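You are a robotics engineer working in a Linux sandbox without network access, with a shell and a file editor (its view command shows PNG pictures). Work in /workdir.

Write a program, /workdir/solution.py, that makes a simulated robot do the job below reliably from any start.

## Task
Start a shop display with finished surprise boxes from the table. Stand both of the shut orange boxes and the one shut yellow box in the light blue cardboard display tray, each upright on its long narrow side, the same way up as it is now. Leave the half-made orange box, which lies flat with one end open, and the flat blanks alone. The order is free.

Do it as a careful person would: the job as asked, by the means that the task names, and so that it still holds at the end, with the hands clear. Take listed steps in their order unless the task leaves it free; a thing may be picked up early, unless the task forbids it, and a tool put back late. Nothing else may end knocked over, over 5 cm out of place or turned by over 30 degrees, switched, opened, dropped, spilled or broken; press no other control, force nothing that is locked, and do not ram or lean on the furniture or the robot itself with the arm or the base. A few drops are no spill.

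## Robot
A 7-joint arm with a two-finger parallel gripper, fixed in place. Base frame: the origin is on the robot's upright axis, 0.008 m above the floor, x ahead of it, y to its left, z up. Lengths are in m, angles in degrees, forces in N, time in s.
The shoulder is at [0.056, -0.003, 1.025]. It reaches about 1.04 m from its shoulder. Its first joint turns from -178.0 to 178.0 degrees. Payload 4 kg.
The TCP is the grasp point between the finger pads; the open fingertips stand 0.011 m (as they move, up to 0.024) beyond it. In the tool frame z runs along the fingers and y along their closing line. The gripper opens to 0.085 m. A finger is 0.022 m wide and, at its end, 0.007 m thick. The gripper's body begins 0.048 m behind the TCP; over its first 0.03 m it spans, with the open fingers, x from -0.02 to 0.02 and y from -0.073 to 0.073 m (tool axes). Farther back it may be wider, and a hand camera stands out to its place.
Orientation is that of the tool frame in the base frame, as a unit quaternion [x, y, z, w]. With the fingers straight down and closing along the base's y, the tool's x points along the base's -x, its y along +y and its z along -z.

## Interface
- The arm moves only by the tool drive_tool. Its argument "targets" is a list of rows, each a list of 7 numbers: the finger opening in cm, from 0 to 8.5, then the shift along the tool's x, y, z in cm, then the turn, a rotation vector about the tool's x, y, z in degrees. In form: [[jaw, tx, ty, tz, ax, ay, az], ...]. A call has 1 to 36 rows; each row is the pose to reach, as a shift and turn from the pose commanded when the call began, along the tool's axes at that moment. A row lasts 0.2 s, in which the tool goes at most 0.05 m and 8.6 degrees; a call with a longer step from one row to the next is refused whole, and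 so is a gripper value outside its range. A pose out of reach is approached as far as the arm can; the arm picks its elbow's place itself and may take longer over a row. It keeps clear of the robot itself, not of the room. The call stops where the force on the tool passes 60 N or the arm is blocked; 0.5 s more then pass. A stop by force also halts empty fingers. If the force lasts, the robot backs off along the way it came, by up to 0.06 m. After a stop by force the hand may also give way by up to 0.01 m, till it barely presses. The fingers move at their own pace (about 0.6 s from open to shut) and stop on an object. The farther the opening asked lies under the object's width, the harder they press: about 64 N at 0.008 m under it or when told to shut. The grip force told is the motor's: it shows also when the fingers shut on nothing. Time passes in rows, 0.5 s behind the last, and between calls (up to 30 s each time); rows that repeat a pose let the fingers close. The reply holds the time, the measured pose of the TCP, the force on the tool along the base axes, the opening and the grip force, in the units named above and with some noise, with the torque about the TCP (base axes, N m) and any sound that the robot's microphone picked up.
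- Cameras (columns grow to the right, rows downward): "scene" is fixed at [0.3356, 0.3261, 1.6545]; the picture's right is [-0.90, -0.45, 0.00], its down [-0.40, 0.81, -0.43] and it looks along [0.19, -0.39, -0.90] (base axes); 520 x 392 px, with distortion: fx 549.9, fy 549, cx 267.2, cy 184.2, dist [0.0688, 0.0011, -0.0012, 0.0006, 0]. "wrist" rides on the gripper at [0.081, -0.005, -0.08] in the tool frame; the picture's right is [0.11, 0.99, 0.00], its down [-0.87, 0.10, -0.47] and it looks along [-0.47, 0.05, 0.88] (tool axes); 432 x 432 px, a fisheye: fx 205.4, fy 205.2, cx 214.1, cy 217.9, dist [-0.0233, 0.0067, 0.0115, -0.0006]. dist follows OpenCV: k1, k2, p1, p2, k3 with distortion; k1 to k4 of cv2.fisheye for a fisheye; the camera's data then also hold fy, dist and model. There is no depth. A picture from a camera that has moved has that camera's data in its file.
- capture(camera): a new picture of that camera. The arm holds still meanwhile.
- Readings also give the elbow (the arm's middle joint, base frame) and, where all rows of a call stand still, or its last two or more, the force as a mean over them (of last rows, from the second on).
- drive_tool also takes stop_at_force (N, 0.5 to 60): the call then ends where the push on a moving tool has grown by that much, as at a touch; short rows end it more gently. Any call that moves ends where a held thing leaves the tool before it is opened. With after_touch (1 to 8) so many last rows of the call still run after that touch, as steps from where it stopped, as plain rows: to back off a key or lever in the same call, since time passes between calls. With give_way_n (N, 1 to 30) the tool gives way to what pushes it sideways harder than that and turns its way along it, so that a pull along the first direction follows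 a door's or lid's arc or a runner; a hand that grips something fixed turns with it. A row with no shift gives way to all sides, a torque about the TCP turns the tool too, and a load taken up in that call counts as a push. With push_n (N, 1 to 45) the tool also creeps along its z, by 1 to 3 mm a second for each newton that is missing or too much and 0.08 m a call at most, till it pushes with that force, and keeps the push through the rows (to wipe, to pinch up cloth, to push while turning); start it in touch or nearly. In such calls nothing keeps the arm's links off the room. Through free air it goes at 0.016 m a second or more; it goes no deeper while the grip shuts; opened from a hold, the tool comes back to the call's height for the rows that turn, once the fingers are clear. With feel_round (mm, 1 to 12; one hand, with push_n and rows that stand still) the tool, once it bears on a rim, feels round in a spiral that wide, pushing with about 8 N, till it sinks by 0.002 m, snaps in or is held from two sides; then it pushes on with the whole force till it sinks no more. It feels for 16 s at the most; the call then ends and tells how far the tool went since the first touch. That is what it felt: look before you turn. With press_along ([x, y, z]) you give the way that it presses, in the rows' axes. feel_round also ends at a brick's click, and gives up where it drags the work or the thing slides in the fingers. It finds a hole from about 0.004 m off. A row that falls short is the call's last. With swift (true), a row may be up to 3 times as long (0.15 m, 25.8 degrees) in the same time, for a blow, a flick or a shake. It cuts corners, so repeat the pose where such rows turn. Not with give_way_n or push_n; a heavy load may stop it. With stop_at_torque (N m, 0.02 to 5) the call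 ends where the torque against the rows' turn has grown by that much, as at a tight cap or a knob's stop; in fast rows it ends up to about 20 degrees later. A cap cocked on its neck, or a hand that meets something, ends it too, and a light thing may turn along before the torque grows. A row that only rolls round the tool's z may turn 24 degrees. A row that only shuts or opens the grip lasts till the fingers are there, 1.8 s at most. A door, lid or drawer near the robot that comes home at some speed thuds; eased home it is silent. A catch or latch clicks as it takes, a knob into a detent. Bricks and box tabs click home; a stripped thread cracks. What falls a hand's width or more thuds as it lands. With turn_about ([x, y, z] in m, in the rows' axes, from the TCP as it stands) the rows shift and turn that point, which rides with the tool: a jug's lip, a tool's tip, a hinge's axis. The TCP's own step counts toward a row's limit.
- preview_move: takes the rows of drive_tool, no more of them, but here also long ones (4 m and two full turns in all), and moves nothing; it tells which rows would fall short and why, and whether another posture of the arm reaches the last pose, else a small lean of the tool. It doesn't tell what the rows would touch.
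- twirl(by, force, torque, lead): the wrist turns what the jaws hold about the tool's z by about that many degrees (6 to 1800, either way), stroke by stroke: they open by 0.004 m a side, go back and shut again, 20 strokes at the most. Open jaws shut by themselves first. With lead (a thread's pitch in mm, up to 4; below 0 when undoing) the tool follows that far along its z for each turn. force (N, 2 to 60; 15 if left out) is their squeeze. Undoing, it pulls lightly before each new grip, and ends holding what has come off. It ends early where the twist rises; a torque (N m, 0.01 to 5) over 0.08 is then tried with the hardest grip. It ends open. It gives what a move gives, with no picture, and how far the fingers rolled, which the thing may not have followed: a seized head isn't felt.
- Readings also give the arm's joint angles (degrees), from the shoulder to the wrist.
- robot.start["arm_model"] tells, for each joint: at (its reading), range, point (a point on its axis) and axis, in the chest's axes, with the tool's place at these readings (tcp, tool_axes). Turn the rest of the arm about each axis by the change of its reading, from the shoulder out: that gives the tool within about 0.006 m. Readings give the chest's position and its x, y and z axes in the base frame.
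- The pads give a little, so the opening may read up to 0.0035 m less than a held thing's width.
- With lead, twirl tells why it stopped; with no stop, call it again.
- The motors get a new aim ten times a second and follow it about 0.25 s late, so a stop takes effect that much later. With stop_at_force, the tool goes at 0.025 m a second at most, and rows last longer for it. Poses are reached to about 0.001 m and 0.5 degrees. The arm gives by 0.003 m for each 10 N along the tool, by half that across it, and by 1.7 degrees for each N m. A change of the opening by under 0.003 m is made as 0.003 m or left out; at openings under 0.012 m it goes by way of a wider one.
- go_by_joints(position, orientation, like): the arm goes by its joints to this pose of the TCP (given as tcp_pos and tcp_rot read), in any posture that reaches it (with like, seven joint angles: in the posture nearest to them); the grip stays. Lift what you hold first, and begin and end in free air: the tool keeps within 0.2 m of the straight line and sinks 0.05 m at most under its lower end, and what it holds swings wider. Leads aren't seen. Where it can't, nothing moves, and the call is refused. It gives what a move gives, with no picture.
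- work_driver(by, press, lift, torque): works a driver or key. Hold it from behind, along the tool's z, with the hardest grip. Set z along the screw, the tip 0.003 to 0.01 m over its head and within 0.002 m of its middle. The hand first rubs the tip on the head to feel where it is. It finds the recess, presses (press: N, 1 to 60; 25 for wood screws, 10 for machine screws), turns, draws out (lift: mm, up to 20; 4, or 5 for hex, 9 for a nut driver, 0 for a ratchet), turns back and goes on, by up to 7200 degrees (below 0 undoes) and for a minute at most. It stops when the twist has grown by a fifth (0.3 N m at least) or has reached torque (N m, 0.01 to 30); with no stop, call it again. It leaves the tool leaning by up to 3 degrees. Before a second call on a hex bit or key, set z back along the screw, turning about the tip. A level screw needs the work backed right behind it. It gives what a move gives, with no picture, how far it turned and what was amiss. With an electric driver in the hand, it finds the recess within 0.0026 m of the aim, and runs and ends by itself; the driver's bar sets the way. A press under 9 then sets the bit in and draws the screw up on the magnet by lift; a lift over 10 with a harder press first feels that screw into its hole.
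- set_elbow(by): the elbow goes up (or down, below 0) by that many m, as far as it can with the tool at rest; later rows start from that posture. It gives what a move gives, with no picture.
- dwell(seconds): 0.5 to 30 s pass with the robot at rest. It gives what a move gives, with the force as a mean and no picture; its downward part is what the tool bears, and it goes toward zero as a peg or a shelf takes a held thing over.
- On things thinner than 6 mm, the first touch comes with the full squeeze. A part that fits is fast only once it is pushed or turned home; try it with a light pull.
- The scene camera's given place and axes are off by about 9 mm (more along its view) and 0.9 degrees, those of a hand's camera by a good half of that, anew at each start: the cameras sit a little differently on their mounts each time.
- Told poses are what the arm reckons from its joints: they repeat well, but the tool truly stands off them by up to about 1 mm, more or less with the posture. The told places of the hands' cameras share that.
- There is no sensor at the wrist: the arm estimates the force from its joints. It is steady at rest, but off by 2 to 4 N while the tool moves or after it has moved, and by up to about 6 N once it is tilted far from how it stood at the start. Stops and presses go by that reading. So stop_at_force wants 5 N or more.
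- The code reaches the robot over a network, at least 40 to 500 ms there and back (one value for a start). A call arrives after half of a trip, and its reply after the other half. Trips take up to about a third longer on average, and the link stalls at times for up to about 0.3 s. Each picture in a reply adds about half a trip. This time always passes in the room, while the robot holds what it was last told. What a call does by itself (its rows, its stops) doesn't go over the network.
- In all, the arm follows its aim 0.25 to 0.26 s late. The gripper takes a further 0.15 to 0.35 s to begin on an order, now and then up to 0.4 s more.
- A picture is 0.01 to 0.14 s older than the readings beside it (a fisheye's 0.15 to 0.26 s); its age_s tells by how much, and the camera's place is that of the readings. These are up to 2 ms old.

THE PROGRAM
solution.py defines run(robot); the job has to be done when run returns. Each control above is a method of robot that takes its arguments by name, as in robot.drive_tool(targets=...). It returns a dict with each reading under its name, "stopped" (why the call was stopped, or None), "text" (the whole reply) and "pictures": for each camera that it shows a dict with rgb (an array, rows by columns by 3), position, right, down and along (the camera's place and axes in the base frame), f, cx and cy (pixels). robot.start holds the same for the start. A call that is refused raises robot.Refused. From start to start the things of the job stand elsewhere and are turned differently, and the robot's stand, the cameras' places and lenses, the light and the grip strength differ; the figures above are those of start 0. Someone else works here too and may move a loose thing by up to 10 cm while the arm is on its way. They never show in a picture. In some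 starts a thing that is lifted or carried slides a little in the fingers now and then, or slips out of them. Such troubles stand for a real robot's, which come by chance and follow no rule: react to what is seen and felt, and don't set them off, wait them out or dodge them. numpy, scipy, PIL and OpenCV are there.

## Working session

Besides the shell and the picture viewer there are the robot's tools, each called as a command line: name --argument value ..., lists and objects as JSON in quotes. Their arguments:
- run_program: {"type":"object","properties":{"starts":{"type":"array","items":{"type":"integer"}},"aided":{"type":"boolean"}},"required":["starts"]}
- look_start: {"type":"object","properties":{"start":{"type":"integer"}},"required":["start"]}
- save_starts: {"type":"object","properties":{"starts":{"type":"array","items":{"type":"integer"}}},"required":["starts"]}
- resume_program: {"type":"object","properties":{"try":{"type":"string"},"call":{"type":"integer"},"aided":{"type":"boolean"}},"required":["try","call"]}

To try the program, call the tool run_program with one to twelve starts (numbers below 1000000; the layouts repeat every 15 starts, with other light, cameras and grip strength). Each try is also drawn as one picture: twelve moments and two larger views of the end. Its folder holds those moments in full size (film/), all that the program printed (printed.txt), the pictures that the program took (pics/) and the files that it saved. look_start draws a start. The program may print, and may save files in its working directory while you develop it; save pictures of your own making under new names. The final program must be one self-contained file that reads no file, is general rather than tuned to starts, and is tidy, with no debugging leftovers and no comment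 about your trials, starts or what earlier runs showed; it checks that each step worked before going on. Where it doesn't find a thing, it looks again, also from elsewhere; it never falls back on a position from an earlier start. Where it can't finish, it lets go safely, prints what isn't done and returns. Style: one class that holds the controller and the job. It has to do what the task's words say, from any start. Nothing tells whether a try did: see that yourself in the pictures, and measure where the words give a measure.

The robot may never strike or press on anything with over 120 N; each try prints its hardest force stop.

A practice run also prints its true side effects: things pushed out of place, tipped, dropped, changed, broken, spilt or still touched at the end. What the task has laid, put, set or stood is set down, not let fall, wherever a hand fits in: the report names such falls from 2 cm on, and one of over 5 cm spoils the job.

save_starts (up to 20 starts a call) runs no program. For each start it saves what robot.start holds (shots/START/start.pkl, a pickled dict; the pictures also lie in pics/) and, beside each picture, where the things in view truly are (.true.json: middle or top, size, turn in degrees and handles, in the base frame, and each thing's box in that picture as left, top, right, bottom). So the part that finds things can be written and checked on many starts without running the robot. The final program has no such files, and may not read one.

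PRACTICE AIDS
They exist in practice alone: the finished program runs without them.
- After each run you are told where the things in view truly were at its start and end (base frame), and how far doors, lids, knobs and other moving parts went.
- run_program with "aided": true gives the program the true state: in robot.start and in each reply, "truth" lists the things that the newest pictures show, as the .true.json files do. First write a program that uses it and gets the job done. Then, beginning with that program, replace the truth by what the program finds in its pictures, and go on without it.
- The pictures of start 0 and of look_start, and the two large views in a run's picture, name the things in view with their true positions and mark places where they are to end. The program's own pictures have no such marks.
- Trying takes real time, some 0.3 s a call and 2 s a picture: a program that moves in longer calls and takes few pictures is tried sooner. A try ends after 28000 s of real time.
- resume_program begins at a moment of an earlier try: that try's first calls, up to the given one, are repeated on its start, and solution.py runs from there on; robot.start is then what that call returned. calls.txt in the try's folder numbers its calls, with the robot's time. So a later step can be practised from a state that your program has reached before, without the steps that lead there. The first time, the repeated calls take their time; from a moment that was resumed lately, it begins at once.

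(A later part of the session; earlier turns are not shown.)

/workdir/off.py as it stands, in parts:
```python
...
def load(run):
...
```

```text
truly, at the end (base frame, m): surprise box middle [0.548, 0.115, 0.786], turned -89.0 degrees; surprise box middle [0.659, -0.008, 0.787], turned 91.0 degrees; surprise box middle [0.659, -0.051, 0.787], turned 91.0 degrees; half-made box side panel middle [0.608, -0.193, 0.769], turned to 90.0 degrees (shut 3.0, open 90.0); half-made box front panel middle [0.58, -0.179, 0.777], turned to 90.0 degrees (shut 1.0, open 179.0); rightmost orange flat box blank top left dust flap middle [0.655, -0.185, 0.758], turned to -0.0 degrees (shut -30.0, open 110.0); rightmost orange flat box blank front panel middle [0.629, -0.233, 0.759], turned to 8.0 degrees (shut 1.0, open 179.0); rightmost orange flat box blank top lid middle [0.682, -0.215, 0.757], turned to 89.8 degrees (shut 0.0, open 100.0); half-made box top lid tab middle [0.596, -0.144, 0.775], turned to 90.0 degrees (shut 0.0, open 90.0); rightmost orange flat box blank top lid tab middle [0.694, -0.206, 0.757], turned to -0.0 degrees (shut 0.0, open 90.0); rightmost orange flat box blank top right dust fla middle [0.694, -0.234, 0.758], turned to 0.0 degrees (shut -30.0, open 110.0); leftmost orange flat box blank front panel middle [0.639, -0.167, 0.756], turned to 3.0 degrees (shut 1.0, open 179.0); half-made box bottom flap middle [0.557, -0.227, 0.779], turned to 90.0 degrees (shut 0.0, open 100.0); leftmost orange flat box blank top right dust flap middle [0.699, -0.191, 0.756], turned to 0.0 degrees (shut -30.0, open 110.0); rightmost orange flat box blank side panel middle [0.654, -0.265, 0.757], turned to 8.0 degrees (shut 3.0, open 90.0); leftmost orange flat box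 blank top lid middle [0.696, -0.169, 0.754], turned to 90.0 degrees (shut 0.0, open 100.0)
truly, parts that move: rightmost orange surprise box lid turns from 0 (shut) to 100 (open) degrees: 0 at the start, 0 to 0 on the way, 0 at the end; half-made box top lid tab turns from 0 (shut) to 90 (open) degrees: 90 at the start, 90 to 90 on the way, 90 at the end; half-made box front panel turns from 1 (shut) to 179 (open) degrees: 90 at the start, 90 to 90 on the way, 90 at the end; half-made box top lid turns from 0 (shut) to 100 (open) degrees: -0 at the start, -0 to -0 on the way, -0 at the end; half-made box side panel turns from 3 (shut) to 90 (open) degrees: 90 at the start, 90 to 90 on the way, 90 at the end; leftmost orange flat box blank front panel turns from 1 (shut) to 179 (open) degrees: 3 at the start, 3 to 3 on the way, 3 at the end; half-made box barcode panel turns from 1 (shut) to 179 (open) degrees: 90 at the start, 90 to 90 on the way, 90 at the end; rightmost orange flat box blank top left dust flap turns from -30 (shut) to 110 (open) degrees: -0 at the start, -0 to -0 on the way, -0 at the end
162 pick/grip/set_jaws [0.5492, 0.1109, 0.8165] 0.0252 ['heard: crack']
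2 of 3 boxes stand in the tray.

start 24: the program ran to its end; ended at 174 s after 125 calls; force stops 0; side effects: none; picture: runs/008_start24/film.png
truly, at the start (base frame, m): surprise box middle [0.648, 0.109, 0.792], turned 105.0 degrees; display tray top [0.72, -0.015, 0.761], turned -92.0 degrees; surprise box middle [0.636, 0.168, 0.792], turned -95.0 degrees; surprise box middle [0.58, -0.042, 0.792], turned -2.0 degrees; half-made box barcode panel middle [0.604, -0.169, 0.772], turned to 90.0 degrees (shut 1.0, open 179.0); half-made box front panel middle [0.632, -0.183, 0.783], turned to 90.0 degrees (shut 1.0, open 179.0); half-made box bottom flap middle [0.607, -0.23, 0.785], turned to 90.0 degrees (shut 0.0, open 100.0); half-made box top lid tab middle [0.65, -0.149, 0.781], turned to 90.0 degrees (shut 0.0, open 90.0); half-made box bottom flap tab middle [0.601, -0.243, 0.785], turned to 0.0 degrees (shut 0.0, open 90.0); half-made box top lid middle [0.653, -0.144, 0.772], turned to -0.0 degrees (shut 0.0, open 100.0); leftmost orange surprise box lid middle [0.604, 0.097, 0.792], turned to -0.0 degrees (shut 0.0, open 100.0); half-made box side panel middle [0.66, -0.198, 0.775], turned to 90.0 degrees (shut 3.0, open 90.0); rightmost orange flat box blank bottom flap tab middle [0.624, -0.278, 0.764], turned to 0.0 degrees (shut 0.0, open 90.0); leftmost orange flat box blank front panel middle [0.692, -0.173, 0.762], turned to 3.0 degrees (shut 1.0, open 179.0); rightmost orange flat box blank bottom flap middle [0.635, -0.27, 0.764], turned to 90.0 degrees (shut 0.0, open 100.0); rightmost orange flat box blank front panel middle [0.679, -0.24, 0.765], turned to 8.0 degrees (shut 1.0, open 179.0)
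truly, at the end (base frame, m): surprise box middle [0.716, -0.058, 0.793], turned -92.0 degrees; surprise box middle [0.718, -0.015, 0.793], turned -91.0 degrees; surprise box middle [0.721, 0.026, 0.793], turned 89.0 degrees; surprise box middle [0.736, 0.229, 0.792], turned -82.0 degrees; surprise box middle [0.73, 0.26, 0.792], turned -81.0 degrees; surprise box middle [0.626, 0.224, 0.792], turned -93.0 degrees; surprise box middle [0.629, 0.252, 0.792], turned -89.0 degrees; surprise box middle [0.725, 0.288, 0.792], turned -83.0 degrees; yellow surprise box lid middle [0.675, 0.027, 0.793], turned to 0.0 degrees (shut 0.0, open 100.0); surprise box middle [0.627, 0.277, 0.792], turned -88.0 degrees; surprise box middle [0.724, 0.313, 0.792], turned -81.0 degrees; surprise box middle [0.627, 0.302, 0.792], turned -89.0 degrees; toy bicycle middle [0.835, 0.145, 0.762], turned -84.0 degrees; toy horse middle [0.828, 0.091, 0.763], turned -73.0 degrees; surprise box middle [0.725, 0.338, 0.792], turned -81.0 degrees; bottom green flat box blank bottom flap tab middle [0.844, 0.221, 0.762], turned to 0.0 degrees (shut 0.0, open 90.0)
truly, parts that move: half-made box barcode panel turns from 1 (shut) to 179 (open) degrees: 90 at the start, 90 to 90 on the way, 90 at the end; half-made box front panel turns from 1 (shut) to 179 (open) degrees: 90 at the start, 90 to 90 on the way, 90 at the end; half-made box bottom flap turns from 0 (shut) to 100 (open) degrees: 90 at the start, 90 to 90 on the way, 90 at the end; half-made box top lid tab turns from 0 (shut) to 90 (open) degrees: 90 at the start, 90 to 90 on the way, 90 at the end; half-made box bottom flap tab turns from 0 (shut) to 90 (open) degrees: 0 at the start, 0 to 0 on the way, 0 at the end; half-made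 box top lid turns from 0 (shut) to 100 (open) degrees: -0 at the start, -0 to -0 on the way, -0 at the end; leftmost orange surprise box lid turns from 0 (shut) to 100 (open) degrees: -0 at the start, -0 to -0 on the way, -0 at the end; half-made box side panel turns from 3 (shut) to 90 (open) degrees: 90 at the start, 90 to 90 on the way, 90 at the end
3 of 3 boxes stand in the tray.

start 25: the program ran to its end; ended at 156 s after 126 calls; force stops 0; side effects: none; picture: runs/008_start25/film.png
truly, at the start (base frame, m): surprise box middle [0.613, 0.14, 0.789], turned 83.0 degrees; display tray top [0.705, 0.011, 0.758], turned -90.0 degrees; surprise box middle [0.614, 0.191, 0.789], turned -93.0 degrees; surprise box middle [0.565, -0.021, 0.789], turned 0.0 degrees; leftmost orange surprise box lid middle [0.567, 0.145, 0.789], turned to -0.0 degrees (shut 0.0, open 100.0); yellow surprise box lid middle [0.564, 0.025, 0.789], turned to 0.0 degrees (shut 0.0, open 100.0); surprise box middle [0.603, 0.247, 0.789], turned -91.0 degrees; rightmost orange surprise box lid middle [0.66, 0.189, 0.789], turned to 0.0 degrees (shut 0.0, open 100.0); surprise box middle [0.605, 0.275, 0.789], turned -87.0 degrees; rightmost green surprise box lid middle [0.648, 0.247, 0.789], turned to 0.0 degrees (shut 0.0, open 100.0); surprise box middle [0.602, 0.3, 0.789], turned -86.0 degrees; fifth-from-left green surprise box lid middle [0.65, 0.278, 0.789], turned to 0.0 degrees (shut 0.0, open 100.0); surprise box middle [0.601, 0.325, 0.789], turned -87.0 degrees; fourth-from-left green surprise box lid middle [0.647, 0.304, 0.789], turned to 0.0 degrees (shut 0.0, open 100.0); surprise box middle [0.603, 0.349, 0.789], turned -87.0 degrees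; third-from-left green surprise box lid middle [0.647, 0.328, 0.789], turned to 0.0 degrees (shut 0.0, open 100.0)
truly, at the end (base frame, m): surprise box middle [0.703, -0.037, 0.79], turned -90.0 degrees; surprise box middle [0.702, 0.006, 0.79], turned -90.0 degrees; surprise box middle [0.703, 0.046, 0.79], turned -90.0 degrees; rightmost green surprise box lid middle [0.648, 0.247, 0.789], turned to 0.0 degrees (shut 0.0, open 100.0); surprise box middle [0.713, 0.256, 0.789], turned -80.0 degrees; surprise box middle [0.706, 0.286, 0.789], turned -79.0 degrees; surprise box middle [0.603, 0.247, 0.789], turned -91.0 degrees; surprise box middle [0.605, 0.275, 0.789], turned -87.0 degrees; surprise box middle [0.7, 0.313, 0.789], turned -81.0 degrees; surprise box middle [0.602, 0.3, 0.789], turned -86.0 degrees; surprise box middle [0.698, 0.338, 0.789], turned -79.0 degrees; surprise box middle [0.601, 0.325, 0.789], turned -87.0 degrees; surprise box middle [0.698, 0.363, 0.789], turned -79.0 degrees; surprise box middle [0.603, 0.349, 0.789], turned -87.0 degrees; surprise box middle [0.698, 0.387, 0.789], turned -81.0 degrees; surprise box middle [0.605, 0.376, 0.789], turned -87.0 degrees
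truly, parts that move: leftmost orange surprise box lid turns from 0 (shut) to 100 (open) degrees: -0 at the start, -0 to -0 on the way, 0 at the end; yellow surprise box lid turns from 0 (shut) to 100 (open) degrees: 0 at the start, 0 to 0 on the way, 0 at the end; rightmost orange surprise box lid turns from 0 (shut) to 100 (open) degrees: 0 at the start, 0 to 0 on the way, 0 at the end; rightmost green surprise box lid turns from 0 (shut) to 100 (open) degrees: 0 at the start, 0 to 0 on the way, 0 at the end; fifth-from-left green surprise box lid turns from 0 (shut) to 100 (open) degrees: 0 at the start, 0 to 0 on the way, 0 at the end; fourth-from-left green surprise box lid turns from 0 (shut) to 100 (open) degrees: 0 at the start, 0 to 0 on the way, 0 at the end; third-from-left green surprise box lid turns from 0 (shut) to 100 (open) degrees: 0 at the start, 0 to 0 on the way, 0 at the end; half-made box top lid tab turns from 0 (shut) to 90 (open) degrees: 90 at the start, 90 to 90 on the way, 90 at the end
3 of 3 boxes stand in the tray.

start 26: the program ran to its end; ended at 168 s after 150 calls; force stops 0; side effects: none; picture: runs/008_start26/film.png
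truly, at the start (base frame, m): surprise box middle [0.61, 0.165, 0.782], turned 84.0 degrees; display tray top [0.709, 0.041, 0.751], turned -89.0 degrees; surprise box middle [0.617, 0.221, 0.782], turned -92.0 degrees; surprise box middle [0.581, 0.076, 0.782], turned 30.0 degrees; half-made box bottom flap tab middle [0.599, -0.191, 0.775], turned to 0.0 degrees (shut 0.0, open 90.0); half-made box bottom flap middle [0.605, -0.178, 0.775], turned to 90.0 degrees (shut 0.0, open 100.0); half-made box barcode panel middle [0.599, -0.117, 0.763], turned to 90.0 degrees (shut 1.0, open 179.0); rightmost orange flat box blank bottom flap tab middle [0.624, -0.226, 0.754], turned to 0.0 degrees (shut 0.0, open 90.0); half-made box front panel middle [0.628, -0.13, 0.774], turned to 90.0 degrees (shut 1.0, open 179.0); rightmost orange flat box blank bottom flap middle [0.635, -0.217, 0.754], turned to 90.0 degrees (shut 0.0, open 100.0)
truly, at the end (base frame, m): surprise box middle [0.708, 0.041, 0.784], turned 91.0 degrees; surprise box middle [0.707, 0.086, 0.784], turned -89.0 degrees; surprise box middle [0.708, -0.001, 0.784], turned -89.0 degrees; half-made box top lid tab middle [0.644, -0.095, 0.771], turned to 90.0 degrees (shut 0.0, open 90.0); rightmost orange flat box blank top left dust flap middle [0.704, -0.136, 0.755], turned to -0.0 degrees (shut -30.0, open 110.0); half-made box side panel middle [0.656, -0.144, 0.765], turned to 90.0 degrees (shut 3.0, open 90.0); half-made box front panel middle [0.628, -0.13, 0.774], turned to 90.0 degrees (shut 1.0, open 179.0); leftmost orange flat box blank front panel middle [0.688, -0.118, 0.752], turned to 3.0 degrees (shut 1.0, open 179.0); leftmost orange flat box blank top left dust flap middle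 [0.73, -0.083, 0.751], turned to -0.0 degrees (shut -30.0, open 110.0); leftmost orange flat box blank top lid middle [0.744, -0.121, 0.751], turned to 90.0 degrees (shut 0.0, open 100.0); leftmost orange flat box blank top right dust flap middle [0.747, -0.143, 0.752], turned to 0.0 degrees (shut -30.0, open 110.0); leftmost orange flat box blank top lid tab middle [0.757, -0.117, 0.751], turned to -0.0 degrees (shut 0.0, open 90.0); rightmost orange flat box blank top lid tab middle [0.741, -0.158, 0.753], turned to -0.0 degrees (shut 0.0, open 90.0); rightmost orange flat box blank top lid middle [0.73, -0.167, 0.753], turned to 89.8 degrees (shut 0.0, open 100.0); rightmost orange flat box blank top right dust fla middle [0.742, -0.186, 0.755], turned to 0.0 degrees (shut -30.0, open 110.0); rightmost orange flat box blank front panel middle [0.677, -0.185, 0.755], turned to 8.0 degrees (shut 1.0, open 179.0)
truly, parts that move: half-made box bottom flap tab turns from 0 (shut) to 90 (open) degrees: 0 at the start, 0 to 0 on the way, 0 at the end; half-made box bottom flap turns from 0 (shut) to 100 (open) degrees: 90 at the start, 90 to 90 on the way, 90 at the end; half-made box barcode panel turns from 1 (shut) to 179 (open) degrees: 90 at the start, 90 to 90 on the way, 90 at the end; rightmost orange flat box blank bottom flap tab turns from 0 (shut) to 90 (open) degrees: 0 at the start, 0 to 0 on the way, 0 at the end; half-made box front panel turns from 1 (shut) to 179 (open) degrees: 90 at the start, 90 to 90 on the way, 90 at the end; rightmost orange flat box blank bottom flap turns from 0 (shut) to 100 (open) degrees: 90 at the start, 90 to 90 on the way, 90 at the end; half-made box top lid tab turns from 0 (shut) to 90 (open) degrees: 90 at the start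, 90 to 90 on the way, 90 at the end; leftmost orange flat box blank front panel turns from 1 (shut) to 179 (open) degrees: 3 at the start, 3 to 3 on the way, 3 at the end
3 of 3 boxes stand in the tray.
```

```bash
cd /workdir && grep -v "every row is in reach" runs/008_start23/trace.txt | grep -v "look_down_on" | awk '$1<=175 || $1=="##"' | head -75 | cut -c1-230 | tail -52
```

```text
99 pick/straddle/move 105.8 [0.5445, 0.1567, 0.8453] [-10.6, -0.2] [0.8, 1.4, 1.6] 0.0307 0.0 q7 133.4 
100 straddle/sink/move 107.7 [0.5436, 0.1574, 0.8352] [-10.6, -0.2] [2.1, 0.4, 2.6] 0.0307 0.2 q7 132.9 
101 straddle/sink/move 109.7 [0.5437, 0.1567, 0.8162] [-10.6, 0.2] [0.0, 1.1, 1.4] 0.0307 0.0 q7 133.5 
102 pick/grip/set_jaws 111.7 [0.5437, 0.1568, 0.8163] [-10.6, 0.2] [0.0, 1.1, 1.2] 0.0196 4.9 q7 133.5 
## pick ('[0.00028113 0.         0.00161686]', -0.0, 0.025, 0.0305, (0,))
103 carry/rise/move 114.2 [0.5434, 0.1564, 0.9011] [-10.6, 0.2] [-0.4, -0.7, -0.3] 0.0196 5.5 q7 136.2 
105 carry/travel/move 117.2 [0.658, -0.0077, 0.9004] [0.6, 0.3] [-0.7, 1.8, 0.2] 0.0196 5.7 q7 167.0 
106 transfer/place/look 118.4 [0.6579, -0.0076, 0.9011] [0.6, 0.3] [-0.6, 1.4, 0.5] 0.0196 5.2 q7 167.0 
108 set_down/sink/move 122.1 [0.6587, -0.009, 0.8256] [1.1, -0.3] [-0.7, 1.2, 0.6] 0.0196 5.8 q7 165.4 
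109 set_down/sink/move 124.6 [0.6586, -0.0078, 0.8176] [1.1, 0.3] [-0.3, 2.5, 3.2] 0.0196 5.1 q7 165.2 
110 place/set_down/set_jaws 126.2 [0.6586, -0.008, 0.8168] [1.1, 0.3] [-0.1, 2.4, 1.7] 0.0264 0.1 q7 165.2 
111 transfer/rise/move 128.0 [0.6583, -0.0071, 0.8517] [1.1, 0.3] [0.4, 0.6, 0.0] 0.0264 0.0 q7 166.0 
112 scan/rise/move 129.4 [0.6584, -0.0082, 0.9144] [1.1, 0.1] [-0.2, -1.2, -0.2] 0.0264 0.0 q7 167.9 
## scan (True, 0.7544, ([0.6587, -0.0081, 0.7544], 0.9, 0.1439), [([0.5484, 0.111, 0.818], 1.0, [0.82, 1.0, 1.0, 1.0]), ([0.6579, -0.0506, 0.8196], 0.8, [1.0, 1.0, 0.9, 0.76]), ([0.6579, -0.0081, 0.8197], 0.9, [1.0, 1.0, 1.0, 0.73
154 pick/travel/move 162.3 [0.5473, 0.1108, 0.9077] [1.1, -0.2] [0.0, -0.9, 0.9] 0.0352 0.1 q7 151.1 
155 new/pick/move 163.7 [0.5491, 0.111, 0.854] [1.0, 0.2] [-0.6, 0.9, 2.5] 0.0352 0.1 q7 149.6 
156 new/pick/look 164.8 [0.5492, 0.1112, 0.8548] [1.0, 0.1] [-0.6, 0.6, 2.3] 0.0352 0.0 q7 149.6 
158 pick/straddle/move 166.1 [0.5485, 0.1107, 0.8445] [1.0, 0.1] [-1.4, 1.3, 1.4] 0.0352 0.1 q7 149.2 
159 straddle/sink/move 167.9 [0.5484, 0.1117, 0.836] [0.5, 0.3] [-0.9, -0.3, 2.5] 0.0352 0.1 q7 148.0 
160 straddle/sink/move 169.8 [0.5488, 0.111, 0.8163] [1.0, -0.3] [-0.7, 1.0, 2.1] 0.0352 0.1 q7 147.4 
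161 pick/grip/set_jaws 171.9 [0.5492, 0.1109, 0.8165] [1.0, -0.3] [-0.6, 0.8, 1.7] 0.018 58.9 q7 147.5 
162 pick/grip/set_jaws 173.2 [0.5492, 0.1109, 0.8165] [1.0, -0.3] [-0.6, 0.8, 1.8] 0.0252 0.0 q7 147.5 ['heard: crack']
163 pick/grip/set_jaws 174.8 [0.5492, 0.1109, 0.8165] [1.0, -0.3] [-0.7, 0.9, 1.7] 0.0192 0.0 q7 147.5 
164 pick/grip/set_jaws 176.4 [0.5492, 0.1109, 0.8165] [1.0, -0.3] [-0.7, 0.9, 1.8] 0.0252 0.0 q7 147.5 
165 pick/grip/set_jaws 177.9 [0.5492, 0.1109, 0.8165] [1.0, -0.3] [-0.8, 0.7, 1.9] 0.0192 0.1 q7 147.5 
166 pick/grip/set_jaws 179.5 [0.5492, 0.1109, 0.8165] [1.0, -0.3] [-0.6, 0.8, 1.8] 0.0252 0.0 q7 147.5 
167 pick/grip/set_jaws 180.8 [0.5492, 0.1109, 0.8165] [1.0, -0.3] [-0.7, 0.9, 1.8] 0.018 0.1 q7 147.5 
168 pick/grip/set_jaws 182.4 [0.5492, 0.1109, 0.8165] [1.0, -0.3] [-0.8, 1.0, 1.8] 0.0252 0.1 q7 147.5 
169 pick/grip/set_jaws 183.8 [0.5492, 0.1109, 0.8165] [1.0, -0.3] [-0.4, 0.7, 1.8] 0.018 0.1 q7 147.5 
170 pick/grip/set_jaws 185.3 [0.5492, 0.1109, 0.8165] [1.0, -0.3] [-0.7, 0.9, 1.7] 0.0252 0.1 q7 147.5 
## pick (None, -0.0, 0.025, 0.0345, (0,))
171 transfer/rise/move 187.3 [0.5492, 0.1109, 0.8512] [1.0, -0.3] [0.0, 0.2, 0.3] 0.0252 0.1 q7 148.8 
172 scan/rise/move 188.8 [0.5488, 0.1108, 0.9146] [1.0, -0.3] [-1.2, 0.2, 0.3] 0.0252 0.1 q7 151.1 
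## scan (True, 0.7544, ([0.6587, -0.0081, 0.7544], 0.9, 0.1439), [([0.6577, -0.0505, 0.8196], 0.8, [1.0, 1.0, 0.93, 0.73]), ([0.5472, 0.1111, 0.8182], 1.0, [0.89, 1.0, 1.0, 1.0]), ([0.6579, -0.0082, 0.8198], 0.8, [1.0, 1.0, 1.0, 0
## pick (None, -0.0, 0.025, 0.0345, (0,))
## scan (True, 0.7544, ([0.6587, -0.0081, 0.7544], 0.9, 0.1439), [([0.5474, 0.1117, 0.8182], 1.4, [0.86, 1.0, 1.0, 1.0]), ([0.6578, -0.0505, 0.8196], 0.9, [1.0, 1.0, 0.93, 0.75]), ([0.658, -0.0081, 0.8195], 0.9, [1.0, 1.0, 1.0, 0.
## pick (None, -0.0, 0.025, 0.0345, (0,))
## scan (True, 0.7544, ([0.6587, -0.0081, 0.7544], 0.9, 0.1439), [([0.6579, -0.0505, 0.8197], 0.9, [1.0, 1.0, 0.96, 0.83]), ([0.5473, 0.1111, 0.8181], 1.2, [0.96, 1.0, 1.0, 1.0]), ([0.6579, -0.0081, 0.8198], 1.0, [1.0, 1.0, 1.0, 0
## pick (None, -0.0, 0.025, 0.0345, (0,))
## scan (True, 0.7544, ([0.6587, -0.0081, 0.7544], 0.9, 0.1439), [([0.5475, 0.1121, 0.8181], 0.9, [0.89, 1.0, 1.0, 1.0]), ([0.658, -0.0505, 0.8198], 0.9, [1.0, 1.0, 0.93, 0.76]), ([0.6581, -0.0081, 0.8197], 0.9, [1.0, 1.0, 1.0, 0.
## pick (None, -0.0, 0.025, 0.0345, (0,))
## scan (True, 0.7544, ([0.6587, -0.0081, 0.7544], 0.9, 0.1439), [([0.5473, 0.1124, 0.818], 0.8, [0.85, 1.0, 1.0, 1.0]), ([0.6578, -0.0505, 0.8196], 0.8, [1.0, 1.0, 0.93, 0.71]), ([0.6581, -0.008, 0.8196], 1.0, [1.0, 1.0, 1.0, 0.8
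## pick (None, -0.0, 0.025, 0.0345, (0,))
## scan (True, 0.7544, ([0.6587, -0.0081, 0.7544], 0.9, 0.1439), [([0.6578, -0.0505, 0.8197], 0.8, [1.0, 1.0, 0.91, 0.8]), ([0.5474, 0.1127, 0.818], 1.1, [0.89, 1.0, 1.0, 1.0]), ([0.6579, -0.0081, 0.8196], 1.0, [1.0, 1.0, 1.0, 0.7
## pick (None, -0.0, 0.025, 0.0345, (0,))
## scan (True, 0.7544, ([0.6587, -0.0081, 0.7544], 0.9, 0.1439), [([0.5473, 0.1132, 0.8182], 0.8, [0.81, 1.0, 1.0, 1.0]), ([0.6576, -0.0505, 0.8197], 0.9, [1.0, 1.0, 0.92, 0.88]), ([0.6577, -0.0082, 0.8196], 1.0, [1.0, 1.0, 1.0, 0
## pick (None, -0.0, 0.025, 0.0345, (0,))
## scan (True, 0.7544, ([0.6587, -0.0081, 0.7544], 0.9, 0.1439), [([0.5473, 0.114, 0.8183], 0.9, [0.94, 1.0, 1.0, 1.0]), ([0.6577, -0.0505, 0.8195], 0.9, [1.0, 1.0, 0.84, 0.89]), ([0.6577, -0.008, 0.8196], 1.0, [1.0, 1.0, 1.0, 0.7
## pick (None, -0.0, 0.025, 0.0345, (0,))
## scan (True, 0.7544, ([0.6587, -0.0081, 0.7544], 0.9, 0.1439), [([0.6577, -0.0505, 0.8197], 0.9, [1.0, 1.0, 0.91, 0.83]), ([0.5473, 0.1142, 0.818], 1.3, [0.89, 1.0, 1.0, 1.0]), ([0.6582, -0.0081, 0.8197], 1.1, [1.0, 1.0, 1.0, 0.
## pick (None, -0.0, 0.025, 0.0345, (0,))
## scan (True, 0.7544, ([0.6587, -0.0081, 0.7544], 0.9, 0.1439), [([0.5472, 0.1147, 0.818], 1.2, [0.82, 1.0, 1.0, 1.0]), ([0.6576, -0.0504, 0.8198], 0.8, [1.0, 1.0, 0.93, 0.75]), ([0.658, -0.008, 0.8197], 0.9, [1.0, 1.0, 1.0, 0.73
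```

```bash
cd /workdir && grep -v "every row is in reach" runs/008_start2/trace.txt | head -30 | cut -c1-330; python3 -c "
import pickle,numpy as np,glob
for r in sorted(glob.glob('runs/008*')):
    L=pickle.load(open(r+'/log.pkl','rb'))
    print(r,L[0]['st']['joint angles'],L[6]['st']['joint angles'],L[6]['st']['elbow'])
m=L[0]['st']['arm_model']
for k in m: print(k,m[k])
"
```

```text
2 survey/look_down_on/move 4.4 [0.6806, -0.0977, 0.9608] [9.6, -0.0] [1.8, 2.1, -0.7] 0.0852 0.1 q7 -137.0 
3 survey/look_down_on/look 5.8 [0.6805, -0.0977, 0.9608] [9.6, -0.0] [1.9, 2.3, -0.7] 0.0852 0.1 q7 -137.0 
6 survey/look_down_on/move 9.5 [0.6738, 0.1226, 0.9384] [28.5, 0.1] [-0.8, 1.0, -1.3] 0.0852 0.2 q7 -137.4 
7 survey/look_down_on/look 10.9 [0.6734, 0.1224, 0.9388] [28.5, 0.1] [-0.8, 0.0, -0.9] 0.0852 0.1 q7 -137.3 
10 survey/look_down_on/move 14.8 [0.6304, 0.1794, 0.92] [99.7, 25.3] [0.5, 0.5, -2.0] 0.0852 0.2 q7 -83.0 
11 survey/look_down_on/look 16.2 [0.6303, 0.1793, 0.9198] [99.7, 25.2] [-0.2, 0.6, -1.4] 0.0852 0.1 q7 -83.1 
14 survey/look_down_on/move 19.3 [0.6503, 0.0003, 0.96] [83.9, -20.0] [0.9, 1.6, 0.4] 0.0852 0.0 q7 -61.2 
15 survey/look_down_on/look 20.8 [0.6498, 0.0003, 0.9596] [83.8, -19.8] [1.1, 1.6, 0.9] 0.0852 0.1 q7 -61.2 
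18 survey/look_down_on/move 24.7 [0.5833, -0.0007, 0.9197] [146.5, 20.0] [0.3, 1.0, -1.2] 0.0852 0.2 q7 -8.3 
19 survey/look_down_on/look 26.1 [0.5834, -0.0007, 0.9196] [146.5, 20.0] [0.2, 1.0, -1.2] 0.0852 0.0 q7 -8.4 
22 survey/look_down_on/move 28.6 [0.5868, 0.1348, 0.9405] [159.5, -0.0] [-0.1, 1.1, -0.7] 0.0852 0.0 q7 -10.5 
23 survey/look_down_on/look 30.0 [0.587, 0.1341, 0.9408] [159.4, -0.0] [0.2, 1.2, -0.8] 0.0852 0.1 q7 -10.5 
## survey (True, 0.7488, ([0.7195, -0.0031, 0.7488], -4.0, 0.1357), [([0.5796, -0.0237, 0.8135], 86.1, [0.85, 1.0, 1.0, 1.0]), ([0.6449, 0.1837, 0.8124], 173.0, [1.0, 1.0, 1.0, 0.9]), ([0.6736, 0.1197, 0.8123], 28.3, [0.97, 1.0, 1.0, 1.0])], set())
26 pick/travel/move 36.3 [0.6733, 0.1202, 0.9015] [-151.4, -0.2] [-0.6, 2.0, 0.5] 0.0343 0.0 q7 34.7 
27 new/pick/move 38.2 [0.6738, 0.1196, 0.8494] [-152.0, 0.1] [0.3, 0.9, 0.8] 0.0343 0.0 q7 36.5 
28 new/pick/look 39.6 [0.6739, 0.1197, 0.8496] [-152.0, 0.2] [0.4, 0.9, 1.1] 0.0343 0.0 q7 36.5 
30 pick/straddle/move 41.5 [0.6723, 0.1185, 0.8397] [-151.5, 0.1] [1.3, 0.6, 0.6] 0.0343 0.1 q7 37.5 
31 straddle/sink/move 43.6 [0.6725, 0.1188, 0.8294] [-151.5, 0.1] [1.7, 1.9, 0.9] 0.0343 0.1 q7 38.0 
32 straddle/sink/move 45.8 [0.6722, 0.1185, 0.8109] [-151.5, -0.4] [-0.1, 0.4, 1.0] 0.0343 0.1 q7 37.5 
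33 pick/grip/set_jaws 47.6 [0.6722, 0.1182, 0.8107] [-151.5, -0.4] [0.3, 0.2, 1.7] 0.0201 2.2 q7 37.5 
34 pick/grip/set_jaws 49.4 [0.6722, 0.1182, 0.8107] [-151.5, -0.4] [0.3, 0.2, 1.7] 0.0248 0.0 q7 37.5 
35 pick/grip/set_jaws 51.2 [0.6722, 0.1182, 0.8107] [-151.5, -0.4] [0.2, 0.2, 1.7] 0.0196 4.0 q7 37.5 
## pick ('[-0.00030664 -0.          0.00161711]', -0.0, 0.025, 0.0345, (0,))
36 carry/rise/move 53.8 [0.6721, 0.1188, 0.8957] [-151.5, -0.3] [0.2, 0.7, -1.3] 0.0196 3.8 q7 35.1 
37 carry/travel/reachable PREVIEW would fall short: row 8 (row 8: joint 1, 7 at its end (1 is at the shoulder); short by 0.018 m and 15.0 degrees; another posture of the arm reaches the last pose) ['stopped', 'text', 'would fall short', 'truth', 'pictures']
38 carry/travel/reachable PREVIEW would fall short: row 10, 11 (row 10: joint 1, 7 at its end (1 is at the shoulder); short by 0.003 m and 35.0 degrees; another posture of the arm reaches the last pose) ['stopped', 'text', 'would fall short', 'truth', 'pictures']
39 carry/travel/reachable PREVIEW would fall short: row 8 (row 8: joint 1, 7 at its end (1 is at the shoulder); short by 0.018 m and 15.0 degrees; another posture of the arm reaches the last pose) ['stopped', 'text', 'would fall short', 'truth', 'pictures']
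40 carry/travel/reachable PREVIEW would fall short: row 10, 11 (row 10: joint 1, 7 at its end (1 is at the shoulder); short by 0.003 m and 35.0 degrees; another posture of the arm reaches the last pose) ['stopped', 'text', 'would fall short', 'truth', 'pictures']
41 carry/travel/reachable PREVIEW would fall short: row 8 (row 8: joint 1, 7 at its end (1 is at the shoulder); short by 0.018 m and 15.0 degrees; another posture of the arm reaches the last pose) ['stopped', 'text', 'would fall short', 'truth', 'pictures']
42 carry/travel/reachable PREVIEW would fall short: row 10, 11 (row 10: joint 1, 7 at its end (1 is at the shoulder); short by 0.003 m and 35.0 degrees; another posture of the arm reaches the last pose) ['stopped', 'text', 'would fall short', 'truth', 'pictures']
runs/008_start16 [10.7, 15.2, 40.1, 92.0, -10.0, 76.4, -149.3] [14.6, 36.4, -1.0, 74.9, 0.6, 68.9, -35.1] [0.3032, 0.0579, 1.3638]
runs/008_start17 [4.5, 12.6, 31.4, 77.5, -6.6, 91.5, -153.9] [11.1, 39.3, -5.1, 69.5, 3.7, 71.4, -36.9] [0.322, 0.0458, 1.3509]
runs/008_start18 [-6.7, 13.0, 27.6, 82.0, -6.0, 86.5, -145.9] [10.5, 39.8, -10.7, 69.5, 7.6, 71.4, -40.1] [0.3251, 0.0439, 1.349]
runs/008_start2 [-113.3, -27.6, -72.0, 88.8, -26.5, 99.2, -141.1] [-144.6, -42.8, -134.0, 73.7, -30.4, 75.7, -10.5] [0.2858, 0.1811, 1.3311]
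runs/008_start20 [-25.8, 32.0, -64.5, 78.6, 28.7, 86.8, 143.3] [-3.2, 34.7, -24.9, 81.8, 15.0, 66.7, 20.2] [0.2968, -0.019, 1.372]
runs/008_start21 [-7.8, 19.0, -45.3, 89.7, 13.8, 76.9, 140.9] [9.3, 31.9, -6.8, 83.4, 3.8, 64.9, 28.6] [0.2802, 0.031, 1.3819]
runs/008_start22 [56.9, 15.5, -0.9, 80.2, 0.3, 84.3, 122.4] [34.1, 35.3, 40.2, 84.8, -23.2, 68.5, 52.0] [0.2679, 0.1319, 1.3659]
runs/008_start23 [55.4, 16.4, -1.8, 86.6, 0.5, 77.1, 122.7] [33.1, 34.2, 40.4, 86.5, -23.2, 67.9, 52.9] [0.2651, 0.126, 1.3699]
runs/008_start24 [41.3, 33.9, 90.7, 92.9, -33.9, 87.9, -129.2] [38.1, 41.4, 45.1, 76.0, -28.8, 74.2, -13.2] [0.286, 0.168, 1.338]
runs/008_start25 [-14.1, 24.3, -50.5, 68.9, 18.5, 94.8, 147.8] [2.0, 35.6, -12.5, 77.4, 7.8, 67.9, 26.6] [0.3041, 0.003, 1.368]
runs/008_start26 [-17.2, 13.4, 26.3, 76.8, -5.9, 91.1, -137.4] [9.8, 37.6, -17.3, 74.8, 11.3, 69.5, -43.7] [0.312, 0.038, 1.3589]
runs/008_start7 [120.5, -46.2, 80.9, 92.8, 45.6, 94.4, 141.1] [168.7, -37.8, 132.9, 86.0, 28.8, 68.6, -57.2] [0.3121, -0.0341, 1.3601]
at [120.48, -46.18, 80.87, 92.8, 45.56, 94.45, 141.12]
range [[-175.0, 175.0], [-126.0, 126.0], [-175.0, 175.0], [2.0, 145.0], [-175.0, 175.0], [-117.0, 117.0], [-175.0, 175.0]]
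point [[0.06, 0.0, -0.1284], [0.0646, 0.0027, 0.0], [0.1471, -0.1249, 0.1457], [0.221, -0.2524, 0.2959], [0.3797, -0.1189, 0.3172], [0.4619, -0.0526, 0.3258], [0.4621, -0.052, 0.1583]]
axis [[0.0, 0.0, 1.0], [-0.8618, -0.5072, 0.0], [-0.3659, 0.6218, -0.6924], [-0.4835, 0.5087, 0.7124], [-0.7764, -0.6251, -0.0806], [-0.6272, 0.7789, 0.0009], [-0.0018, -0.0026, 1.0]]
slides [False, False, False, False, False, False, False]
tcp [0.4623, -0.0516, 0.0163]
tool_axes [[-1.0, 0.0007, -0.0018], [0.0007, 1.0, 0.0026], [0.0018, 0.0026, -1.0]]
```

```bash
cd /workdir && sed -n 158,165p runs/008_start23/calls.txt | cut -c1-200; grep -h "grip/set_jaws" runs/008*/trace.txt | awk '{print $(NF-3), $(NF-2)}' | sort | uniq -c | sort -k2,2 -k3,3n | awk '{printf "%s:%s(%s) ", $2,$3,$1}'; echo; grep -n -B3 -A3 "0.0277" runs/00[345]*/printed.txt | cut -c1-200 | head -30
cat > solution.py <<'EOF'
def run(robot):
    def j(o,n=3):
        r=robot.drive_tool(targets=[[o,0,0,0,0,0,0]]*n); print(o,r['time_s'],r['opening'],r['gripper_force'],r['ft_force'],r['ft_torque'],r['stopped'],[l for l in r['text'].split('\n') if 'heard' in l])
    print(robot.start['time_s'],robot.start['opening'])
    j(1.85)
    for _ in range(3):
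        r=robot.dwell(seconds=0.5); print(r['time_s'],r['opening'],r['gripper_force'],[l for l in r['text'].split('\n') if 'heard' in l])
    r=robot.capture(camera='wrist')
    print([t for t in r['truth'] if 'orange surprise' in t['name'] or t['name']=='surprise box' and abs(t['centre'][1]-0.11)<0.02])
EOF
```

```text
158 166.1 s drive_tool
159 167.9 s drive_tool
160 169.8 s drive_tool
161 171.9 s drive_tool
162 173.2 s drive_tool
163 174.8 s drive_tool
164 176.4 s drive_tool
165 177.9 s drive_tool
0.0163:0.1(3) 0.0163:0.2(1) 0.0163:0.4(1) 0.0163:0.5(1) 0.0163:0.8(2) 0.0163:1.9(1) 0.0163:2.0(1) 0.0163:2.1(1) 0.0163:2.4(1) 0.0163:2.6(1) 0.0168:0.0(1) 0.0168:0.1(4) 0.0173:0.0(2) 0.0173:0.1(1) 0.0175:0.0(1) 0.0175:0.1(1) 0.0175:0.2(1) 0.018:0.0(4) 0.018:0.1(8) 0.018:0.2(1) 0.018:0.3(1) 0.018:58.9(1) 0.0183:3.0(1) 0.0183:5.7(1) 0.0184:0.0(3) 0.0184:0.1(1) 0.0184:0.2(1) 0.0187:0.0(1) 0.0187:0.1(3) 0.0187:0.2(1) 0.0189:3.0(1) 0.0192:0.0(1) 0.0192:0.1(1) 0.0195:4.5(1) 0.0195:5.7(1) 0.0195:6.3(1) 0.0195:6.5(1) 0.0195:6.9(1) 0.0196:3.8(1) 0.0196:3.9(1) 0.0196:4.0(2) 0.0196:4.1(2) 0.0196:4.2(2) 0.0196:4.3(2) 0.0196:4.5(1) 0.0196:4.7(2) 0.0196:4.9(1) 0.0196:5.0(1) 0.0196:5.2(1) 0.0196:6.7(1) 0.0196:7.0(2) 0.0197:6.4(1) 0.0197:7.1(1) 0.0199:3.9(1) 0.0199:4.0(1) 0.0199:4.2(1) 0.0199:5.2(2) 0.0199:5.3(1) 0.0199:6.4(1) 0.02:3.2(1) 0.02:3.3(1) 0.02:3.4(2) 0.02:4.1(2) 0.02:4.2(2) 0.02:4.3(1) 0.02:4.4(1) 0.02:4.5(2) 0.02:4.8(1) 0.02:5.7(2) 0.02:5.9(1) 0.02:6.1(1) 0.02:6.5(1) 0.02:6.8(1) 0.0201:1.9(1) 0.0201:2.2(2) 0.0201:2.6(1) 0.0201:2.7(1) 0.0201:2.8(1) 0.0201:2.9(1) 0.0201:3.1(2) 0.0201:3.2(1) 0.0201:3.3(2) 0.0201:3.9(2) 0.0201:4.1(1) 0.0201:4.2(1) 0.0201:4.5(2) 0.0201:5.1(1) 0.0201:5.9(1) 0.0201:6.3(1) 0.0243:0.0(3) 0.0243:0.1(2) 0.0245:0.0(1) 0.0245:0.1(3) 0.0248:0.0(14) 0.0248:0.1(14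) 0.0248:0.2(1) 0.0249:0.1(1) 0.0252:0.0(9) 0.0252:0.1(11) 0.0252:0.2(2) 0.0252:0.3(1) 0.0256:0.0(5) 0.0256:0.1(4) 0.0257:0.0(1) 0.0257:0.1(1) q7:147.5(1) 
```

resume_program --try "008_start23" --call 160 --aided true

```text
start 23: the program ran to its end; ended at 175 s after 5 calls; force stops 0; side effects: box orange broken; the hand isn't clear of box orange; picture: runs/009_start23/film.png
truly, at the start (base frame, m): surprise box middle [0.548, 0.111, 0.786], turned -89.0 degrees; display tray top [0.661, -0.007, 0.755], turned -89.0 degrees; surprise box middle [0.544, 0.157, 0.786], turned 79.0 degrees; surprise box middle [0.53, 0.003, 0.786], turned 17.0 degrees; surprise box middle [0.555, 0.33, 0.786], turned -86.0 degrees; surprise box middle [0.556, 0.357, 0.786], turned -86.0 degrees; surprise box middle [0.551, 0.408, 0.786], turned -87.0 degrees; surprise box middle [0.556, 0.383, 0.786], turned -87.0 degrees; surprise box middle [0.553, 0.306, 0.786], turned -86.0 degrees; surprise box middle [0.551, 0.433, 0.786], turned -88.0 degrees; surprise box middle [0.554, 0.281, 0.786], turned -85.0 degrees; surprise box middle [0.554, 0.457, 0.786], turned -89.0 degrees; surprise box middle [0.557, 0.256, 0.786], turned -86.0 degrees; rightmost orange surprise box lid middle [0.499, 0.165, 0.786], turned to 0.0 degrees (shut 0.0, open 100.0); surprise box middle [0.553, 0.482, 0.786], turned -89.0 degrees; surprise box middle [0.556, 0.228, 0.786], turned -90.0 degrees
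truly, at the end (base frame, m): surprise box middle [0.548, 0.111, 0.786], turned -89.0 degrees; surprise box middle [0.659, -0.008, 0.787], turned 91.0 degrees; surprise box middle [0.659, -0.051, 0.787], turned 91.0 degrees; surprise box middle [0.556, 0.228, 0.786], turned -90.0 degrees; rightmost orange surprise box lid tab middle [0.619, 0.0, 0.787], turned to 90.0 degrees (shut 0.0, open 90.0); rightmost orange surprise box lid middle [0.614, -0.01, 0.787], turned to 0.0 degrees (shut 0.0, open 100.0); surprise box middle [0.557, 0.256, 0.786], turned -86.0 degrees; yellow surprise box lid tab middle [0.62, -0.043, 0.787], turned to 90.0 degrees (shut 0.0, open 90.0); surprise box middle [0.554, 0.281, 0.786], turned -85.0 degrees; surprise box middle [0.666, 0.238, 0.786], turned -79.0 degrees; display tray middle [0.661, -0.007, 0.81], turned -89.0 degrees; yellow surprise box lid middle [0.614, -0.052, 0.787], turned to 0.0 degrees (shut 0.0, open 100.0); surprise box middle [0.658, 0.268, 0.786], turned -78.0 degrees; surprise box middle [0.553, 0.306, 0.786], turned -86.0 degrees; surprise box middle [0.652, 0.296, 0.786], turned -80.0 degrees; surprise box middle [0.555, 0.33, 0.786], turned -86.0 degrees
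truly, parts that move: rightmost orange surprise box lid turns from 0 (shut) to 100 (open) degrees: 0 at the start, 0 to 0 on the way, 0 at the end; half-made box top lid tab turns from 0 (shut) to 90 (open) degrees: 90 at the start, 90 to 90 on the way, 90 at the end; half-made box front panel turns from 1 (shut) to 179 (open) degrees: 90 at the start, 90 to 90 on the way, 90 at the end; half-made box top lid turns from 0 (shut) to 100 (open) degrees: -0 at the start, -0 to -0 on the way, -0 at the end; half-made box side panel turns from 3 (shut) to 90 (open) degrees: 90 at the start, 90 to 90 on the way, 90 at the end; leftmost orange flat box blank front panel turns from 1 (shut) to 179 (open) degrees: 3 at the start, 3 to 3 on the way, 3 at the end; half-made box barcode panel turns from 1 (shut) to 179 (open) degrees: 90 at the start, 90 to 90 on the way, 90 at the end; rightmost orange flat box blank top left dust flap turns from -30 (shut) to 110 (open) degrees: -0 at the start, -0 to -0 on the way, -0 at the end
169.8 0.0352
1.85 171.9 0.0184 56.6 [-0.6, 0.8, 1.8] [-0.19, -0.07, 0.1] None []
172.9 0.0184 0.1 ['heard: crack']
174.0 0.0184 0.2 []
175.1 0.0184 0.1 []
[{'name': 'surprise box', 'centre': [0.548, 0.111, 0.786], 'size': [0.02, 0.088, 0.064], 'yaw': -89.0, 'tilt': 0, 'foot_top_z': [0.754, 0.818]}, {'name': 'rightmost orange surprise box lid tab', 'centre': [0.619, 0.0, 0.787], 'handles': [[0.624, 0.0, 0.787]], 'moves': 'turns', 'axis': [0.0, 0.0, -1.0], 'pivot': [0.614, -0.001, 0.787], 'now': 90.0, 'shut_open': [0.0, 90.0]}, {'name': 'rightmost orange surprise box lid', 'centre': [0.614, -0.01, 0.787], 'handles': [[0.613, -0.001, 0.787]], 'moves': 'turns', 'axis': [0.0, 0.0, 1.0], 'pivot': [0.614, -0.018, 0.787], 'now': 0.0, 'shut_open': [0.0, 100.0]}]
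```

```bash
cd /workdir && for r in 2 7 18 26; do echo == $r; grep -E "grip/set_jaws|left the tool|heard" runs/008_start$r/trace.txt | grep -vE " 0.02[3-9]" | awk '{printf "%s:%s/%s%s ", $1, $12, $13, (NF>15?"!":"")}'; echo; done; grep -vE "PREVIEW" runs/008_start7/trace.txt | awk '$1>=70 && $1<=92' | cut -c1-150
```

```text
== 2
33:0.0201/2.2 35:0.0196/4.0 136:0.0201/3.1 138:0.0196/4.2 249:0.0201/3.3 251:0.0201/4.1 362:0.0201/2.7 364:0.0196/4.3 475:0.0201/3.2 477:0.0196/4.2 588:0.0201/2.2 590:0.0196/4.1 701:0.0201/2.8 703:0.0196/4.0 814:0.0201/1.9 816:0.0196/3.9 818:0.0196/5.0 927:0.0201/2.9 929:0.0196/3.8 931:0.0196/4.7 1041:0.0201/3.3 1043:0.0196/4.3 1154:0.0201/3.1 1156:0.0196/4.5 1269:0.0201/2.6 1271:0.0196/4.1 1283:0.0177/0.6! 
== 7
33:0.02/3.2 35:0.02/6.8 76:0.02/4.5 88:0.0184/0.0! 118:0.02/4.3 165:0.02/4.4 210:0.02/3.4 212:0.0195/6.5 257:0.02/4.2 302:0.02/3.3 304:0.02/6.1 352:0.02/4.1 393:0.02/4.5 438:0.02/4.1 483:0.02/3.4 485:0.02/6.5 531:0.0195/4.5 
== 18
33:0.0197/7.1 70:0.0197/6.4 140:0.0201/4.2 
== 26
33:0.0199/5.2 68:0.0199/6.4 99:0.0199/5.2 
70 new/pick/move 93.6 [0.5246, -0.014, 0.8516] [92.3, 0.0] [0.1, -2.0, 3.2] 0.0344 0.0 q7 -114.5 
71 new/pick/look 95.0 [0.5247, -0.0142, 0.8519] [92.3, 0.0] [-0.3, -1.8, 2.8] 0.0344 0.1 q7 -114.5 
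73 pick/straddle/move 96.7 [0.5243, -0.0118, 0.842] [92.1, 0.1] [-0.2, -0.4, 3.3] 0.0344 0.1 q7 -115.4 
74 straddle/sink/move 98.6 [0.5251, -0.0123, 0.8329] [92.3, 0.0] [0.1, 0.0, 3.9] 0.0344 0.1 q7 -116.1 
75 straddle/sink/move 100.7 [0.5248, -0.0114, 0.8127] [92.1, 0.1] [0.1, -1.0, 2.2] 0.0344 0.0 q7 -117.7 
76 pick/grip/set_jaws 102.4 [0.5246, -0.0115, 0.8137] [92.1, 0.0] [0.6, -1.4, 3.1] 0.02 4.5 q7 -117.7 
77 carry/rise/move 105.0 [0.5248, -0.0118, 0.9004] [92.1, -0.3] [-0.2, -0.8, 1.4] 0.02 3.7 q7 -111.3 
87 carry/travel/move 108.1 [0.5246, -0.0114, 0.8997] [92.1, 0.1] [0.3, -1.6, 1.0] 0.02 3.3 q7 -111.9 
88 set_down/sink/move 110.2 [0.5247, -0.0112, 0.8631] [92.1, 0.1] [-0.9, -2.3, 3.1] 0.0184 0.0 q7 -114.5 ['stopped in row 8: the held thing left the t
89 scan/rise/move 111.6 [0.5251, -0.0115, 0.9135] [92.1, 0.2] [0.4, -1.3, 0.4] 0.0184 0.0 q7 -111.6 
91 scan/look_down_on/move 114.8 [0.6885, -0.0056, 0.9443] [17.4, -0.2] [-0.5, -1.6, 2.0] 0.0851 0.0 q7 -170.7 
92 scan/look_down_on/look 116.1 [0.6873, -0.006, 0.9436] [17.4, -0.2] [0.0, -1.1, 1.7] 0.0851 0.0 q7 -170.7 
```

```bash
cd /workdir && cat > solution.py <<'EOF'
import numpy as np
def run(robot):
    def j(o,n=3,d=(0,0,0)):
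        r=robot.drive_tool(targets=[[o,*d,0,0,0]]*n); h=[l for l in r['text'].split('\n') if 'heard' in l]
        if o<2.2 or h: print(f"{o}:{r['opening']}/{r['gripper_force']}",r['stopped'] or '',h or '',end=' ')
        if h: raise StopIteration
        return r
    try:
        for seq in ([1.95,3.45]*2,[1.9,3.45]*3,[2.4,1.85]*3,[3.45,1.85]*6,[3.45,1.8]*4):
            for o in seq: j(o)
            print()
    except StopIteration: pass
EOF
```

```text
(no output)
```

resume_program --try "008_start23" --call 160

```text
start 23: the program ran to its end; ended at 226 s after 36 calls; force stops 0; side effects: box orange is still touched; picture: runs/010_start23/film.png
truly, at the start (base frame, m): surprise box middle [0.548, 0.111, 0.786], turned -89.0 degrees; display tray top [0.661, -0.007, 0.755], turned -89.0 degrees; surprise box middle [0.544, 0.157, 0.786], turned 79.0 degrees; surprise box middle [0.53, 0.003, 0.786], turned 17.0 degrees; surprise box middle [0.555, 0.33, 0.786], turned -86.0 degrees; surprise box middle [0.556, 0.357, 0.786], turned -86.0 degrees; surprise box middle [0.551, 0.408, 0.786], turned -87.0 degrees; surprise box middle [0.556, 0.383, 0.786], turned -87.0 degrees; surprise box middle [0.553, 0.306, 0.786], turned -86.0 degrees; surprise box middle [0.551, 0.433, 0.786], turned -88.0 degrees; surprise box middle [0.554, 0.281, 0.786], turned -85.0 degrees; surprise box middle [0.554, 0.457, 0.786], turned -89.0 degrees; surprise box middle [0.557, 0.256, 0.786], turned -86.0 degrees; rightmost orange surprise box lid middle [0.499, 0.165, 0.786], turned to 0.0 degrees (shut 0.0, open 100.0); surprise box middle [0.553, 0.482, 0.786], turned -89.0 degrees; surprise box middle [0.556, 0.228, 0.786], turned -90.0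 degrees
truly, at the end (base frame, m): surprise box middle [0.548, 0.111, 0.786], turned -89.0 degrees; surprise box middle [0.659, -0.008, 0.787], turned 91.0 degrees; surprise box middle [0.659, -0.051, 0.787], turned 91.0 degrees; surprise box middle [0.556, 0.228, 0.786], turned -90.0 degrees; rightmost orange surprise box lid tab middle [0.619, 0.0, 0.787], turned to 90.0 degrees (shut 0.0, open 90.0); rightmost orange surprise box lid middle [0.614, -0.01, 0.787], turned to 0.0 degrees (shut 0.0, open 100.0); surprise box middle [0.557, 0.256, 0.786], turned -86.0 degrees; yellow surprise box lid tab middle [0.62, -0.043, 0.787], turned to 90.0 degrees (shut 0.0, open 90.0); surprise box middle [0.666, 0.238, 0.786], turned -79.0 degrees; surprise box middle [0.554, 0.281, 0.786], turned -85.0 degrees; display tray middle [0.661, -0.007, 0.81], turned -89.0 degrees; yellow surprise box lid middle [0.614, -0.052, 0.787], turned to 0.0 degrees (shut 0.0, open 100.0); surprise box middle [0.658, 0.268, 0.786], turned -78.0 degrees; surprise box middle [0.553, 0.306, 0.786], turned -86.0 degrees; surprise box middle [0.652, 0.296, 0.786], turned -80.0 degrees; surprise box middle [0.555, 0.33, 0.786], turned -86.0 degrees
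truly, parts that move: rightmost orange surprise box lid turns from 0 (shut) to 100 (open) degrees: 0 at the start, 0 to 0 on the way, 0 at the end; rightmost orange surprise box lid tab turns from 0 (shut) to 90 (open) degrees: 90 at the start, 90 to 90 on the way, 90 at the end; yellow surprise box lid tab turns from 0 (shut) to 90 (open) degrees: 90 at the start, 90 to 90 on the way, 90 at the end; yellow surprise box lid turns from 0 (shut) to 100 (open) degrees: 0 at the start, 0 to 0 on the way, 0 at the end
1.95:0.0199/3.1   1.95:0.0199/1.9   
1.9:0.0199/4.1   1.9:0.0199/1.6   1.9:0.0199/4.3   
1.85:0.0196/5.8   1.85:0.0196/5.9   1.85:0.0196/6.3   
1.85:0.0196/5.8   1.85:0.0196/6.3   1.85:0.0196/6.5   1.85:0.0196/6.7   1.85:0.0196/6.3   1.85:0.0196/6.5   
1.8:0.0196/8.3   1.8:0.0196/6.7   1.8:0.0196/6.2   1.8:0.0196/6.0
```

```bash
cd /workdir && cat > solution.py <<'EOF'
import numpy as np
def run(robot):
    t=[robot.start['time_s']]
    def j(o,n=3,d=(0,0,0,0,0,0)):
        r=robot.drive_tool(targets=[[o,*d]]*n); h=[l for l in r['text'].split('\n') if 'heard' in l]
        if o<2.2 or h: print(f"{r['opening']}/{r['gripper_force']}/{r['time_s']-t[0]:.1f}s",r['stopped'] or '',h or '',end=' ')
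        t[0]=r['time_s']
        if h: raise StopIteration
        return r
    try:
        j(3.9); j(3.45); j(1.85); print()
        rng=np.random.default_rng(1); y=a=0
        for k in range(120):
            j(3.45)
            y2,a2=rng.uniform(-.15,.15),rng.uniform(-1,1)
            j(3.45,2,(0,y2-y,0,0,0,a2-a))
            r=j(1.85)
            if r['gripper_force']>9: print('<<',k,y2-y,a2-a)
            y,a=y2,a2
    except StopIteration: pass
EOF
```

```text
(no output)
```

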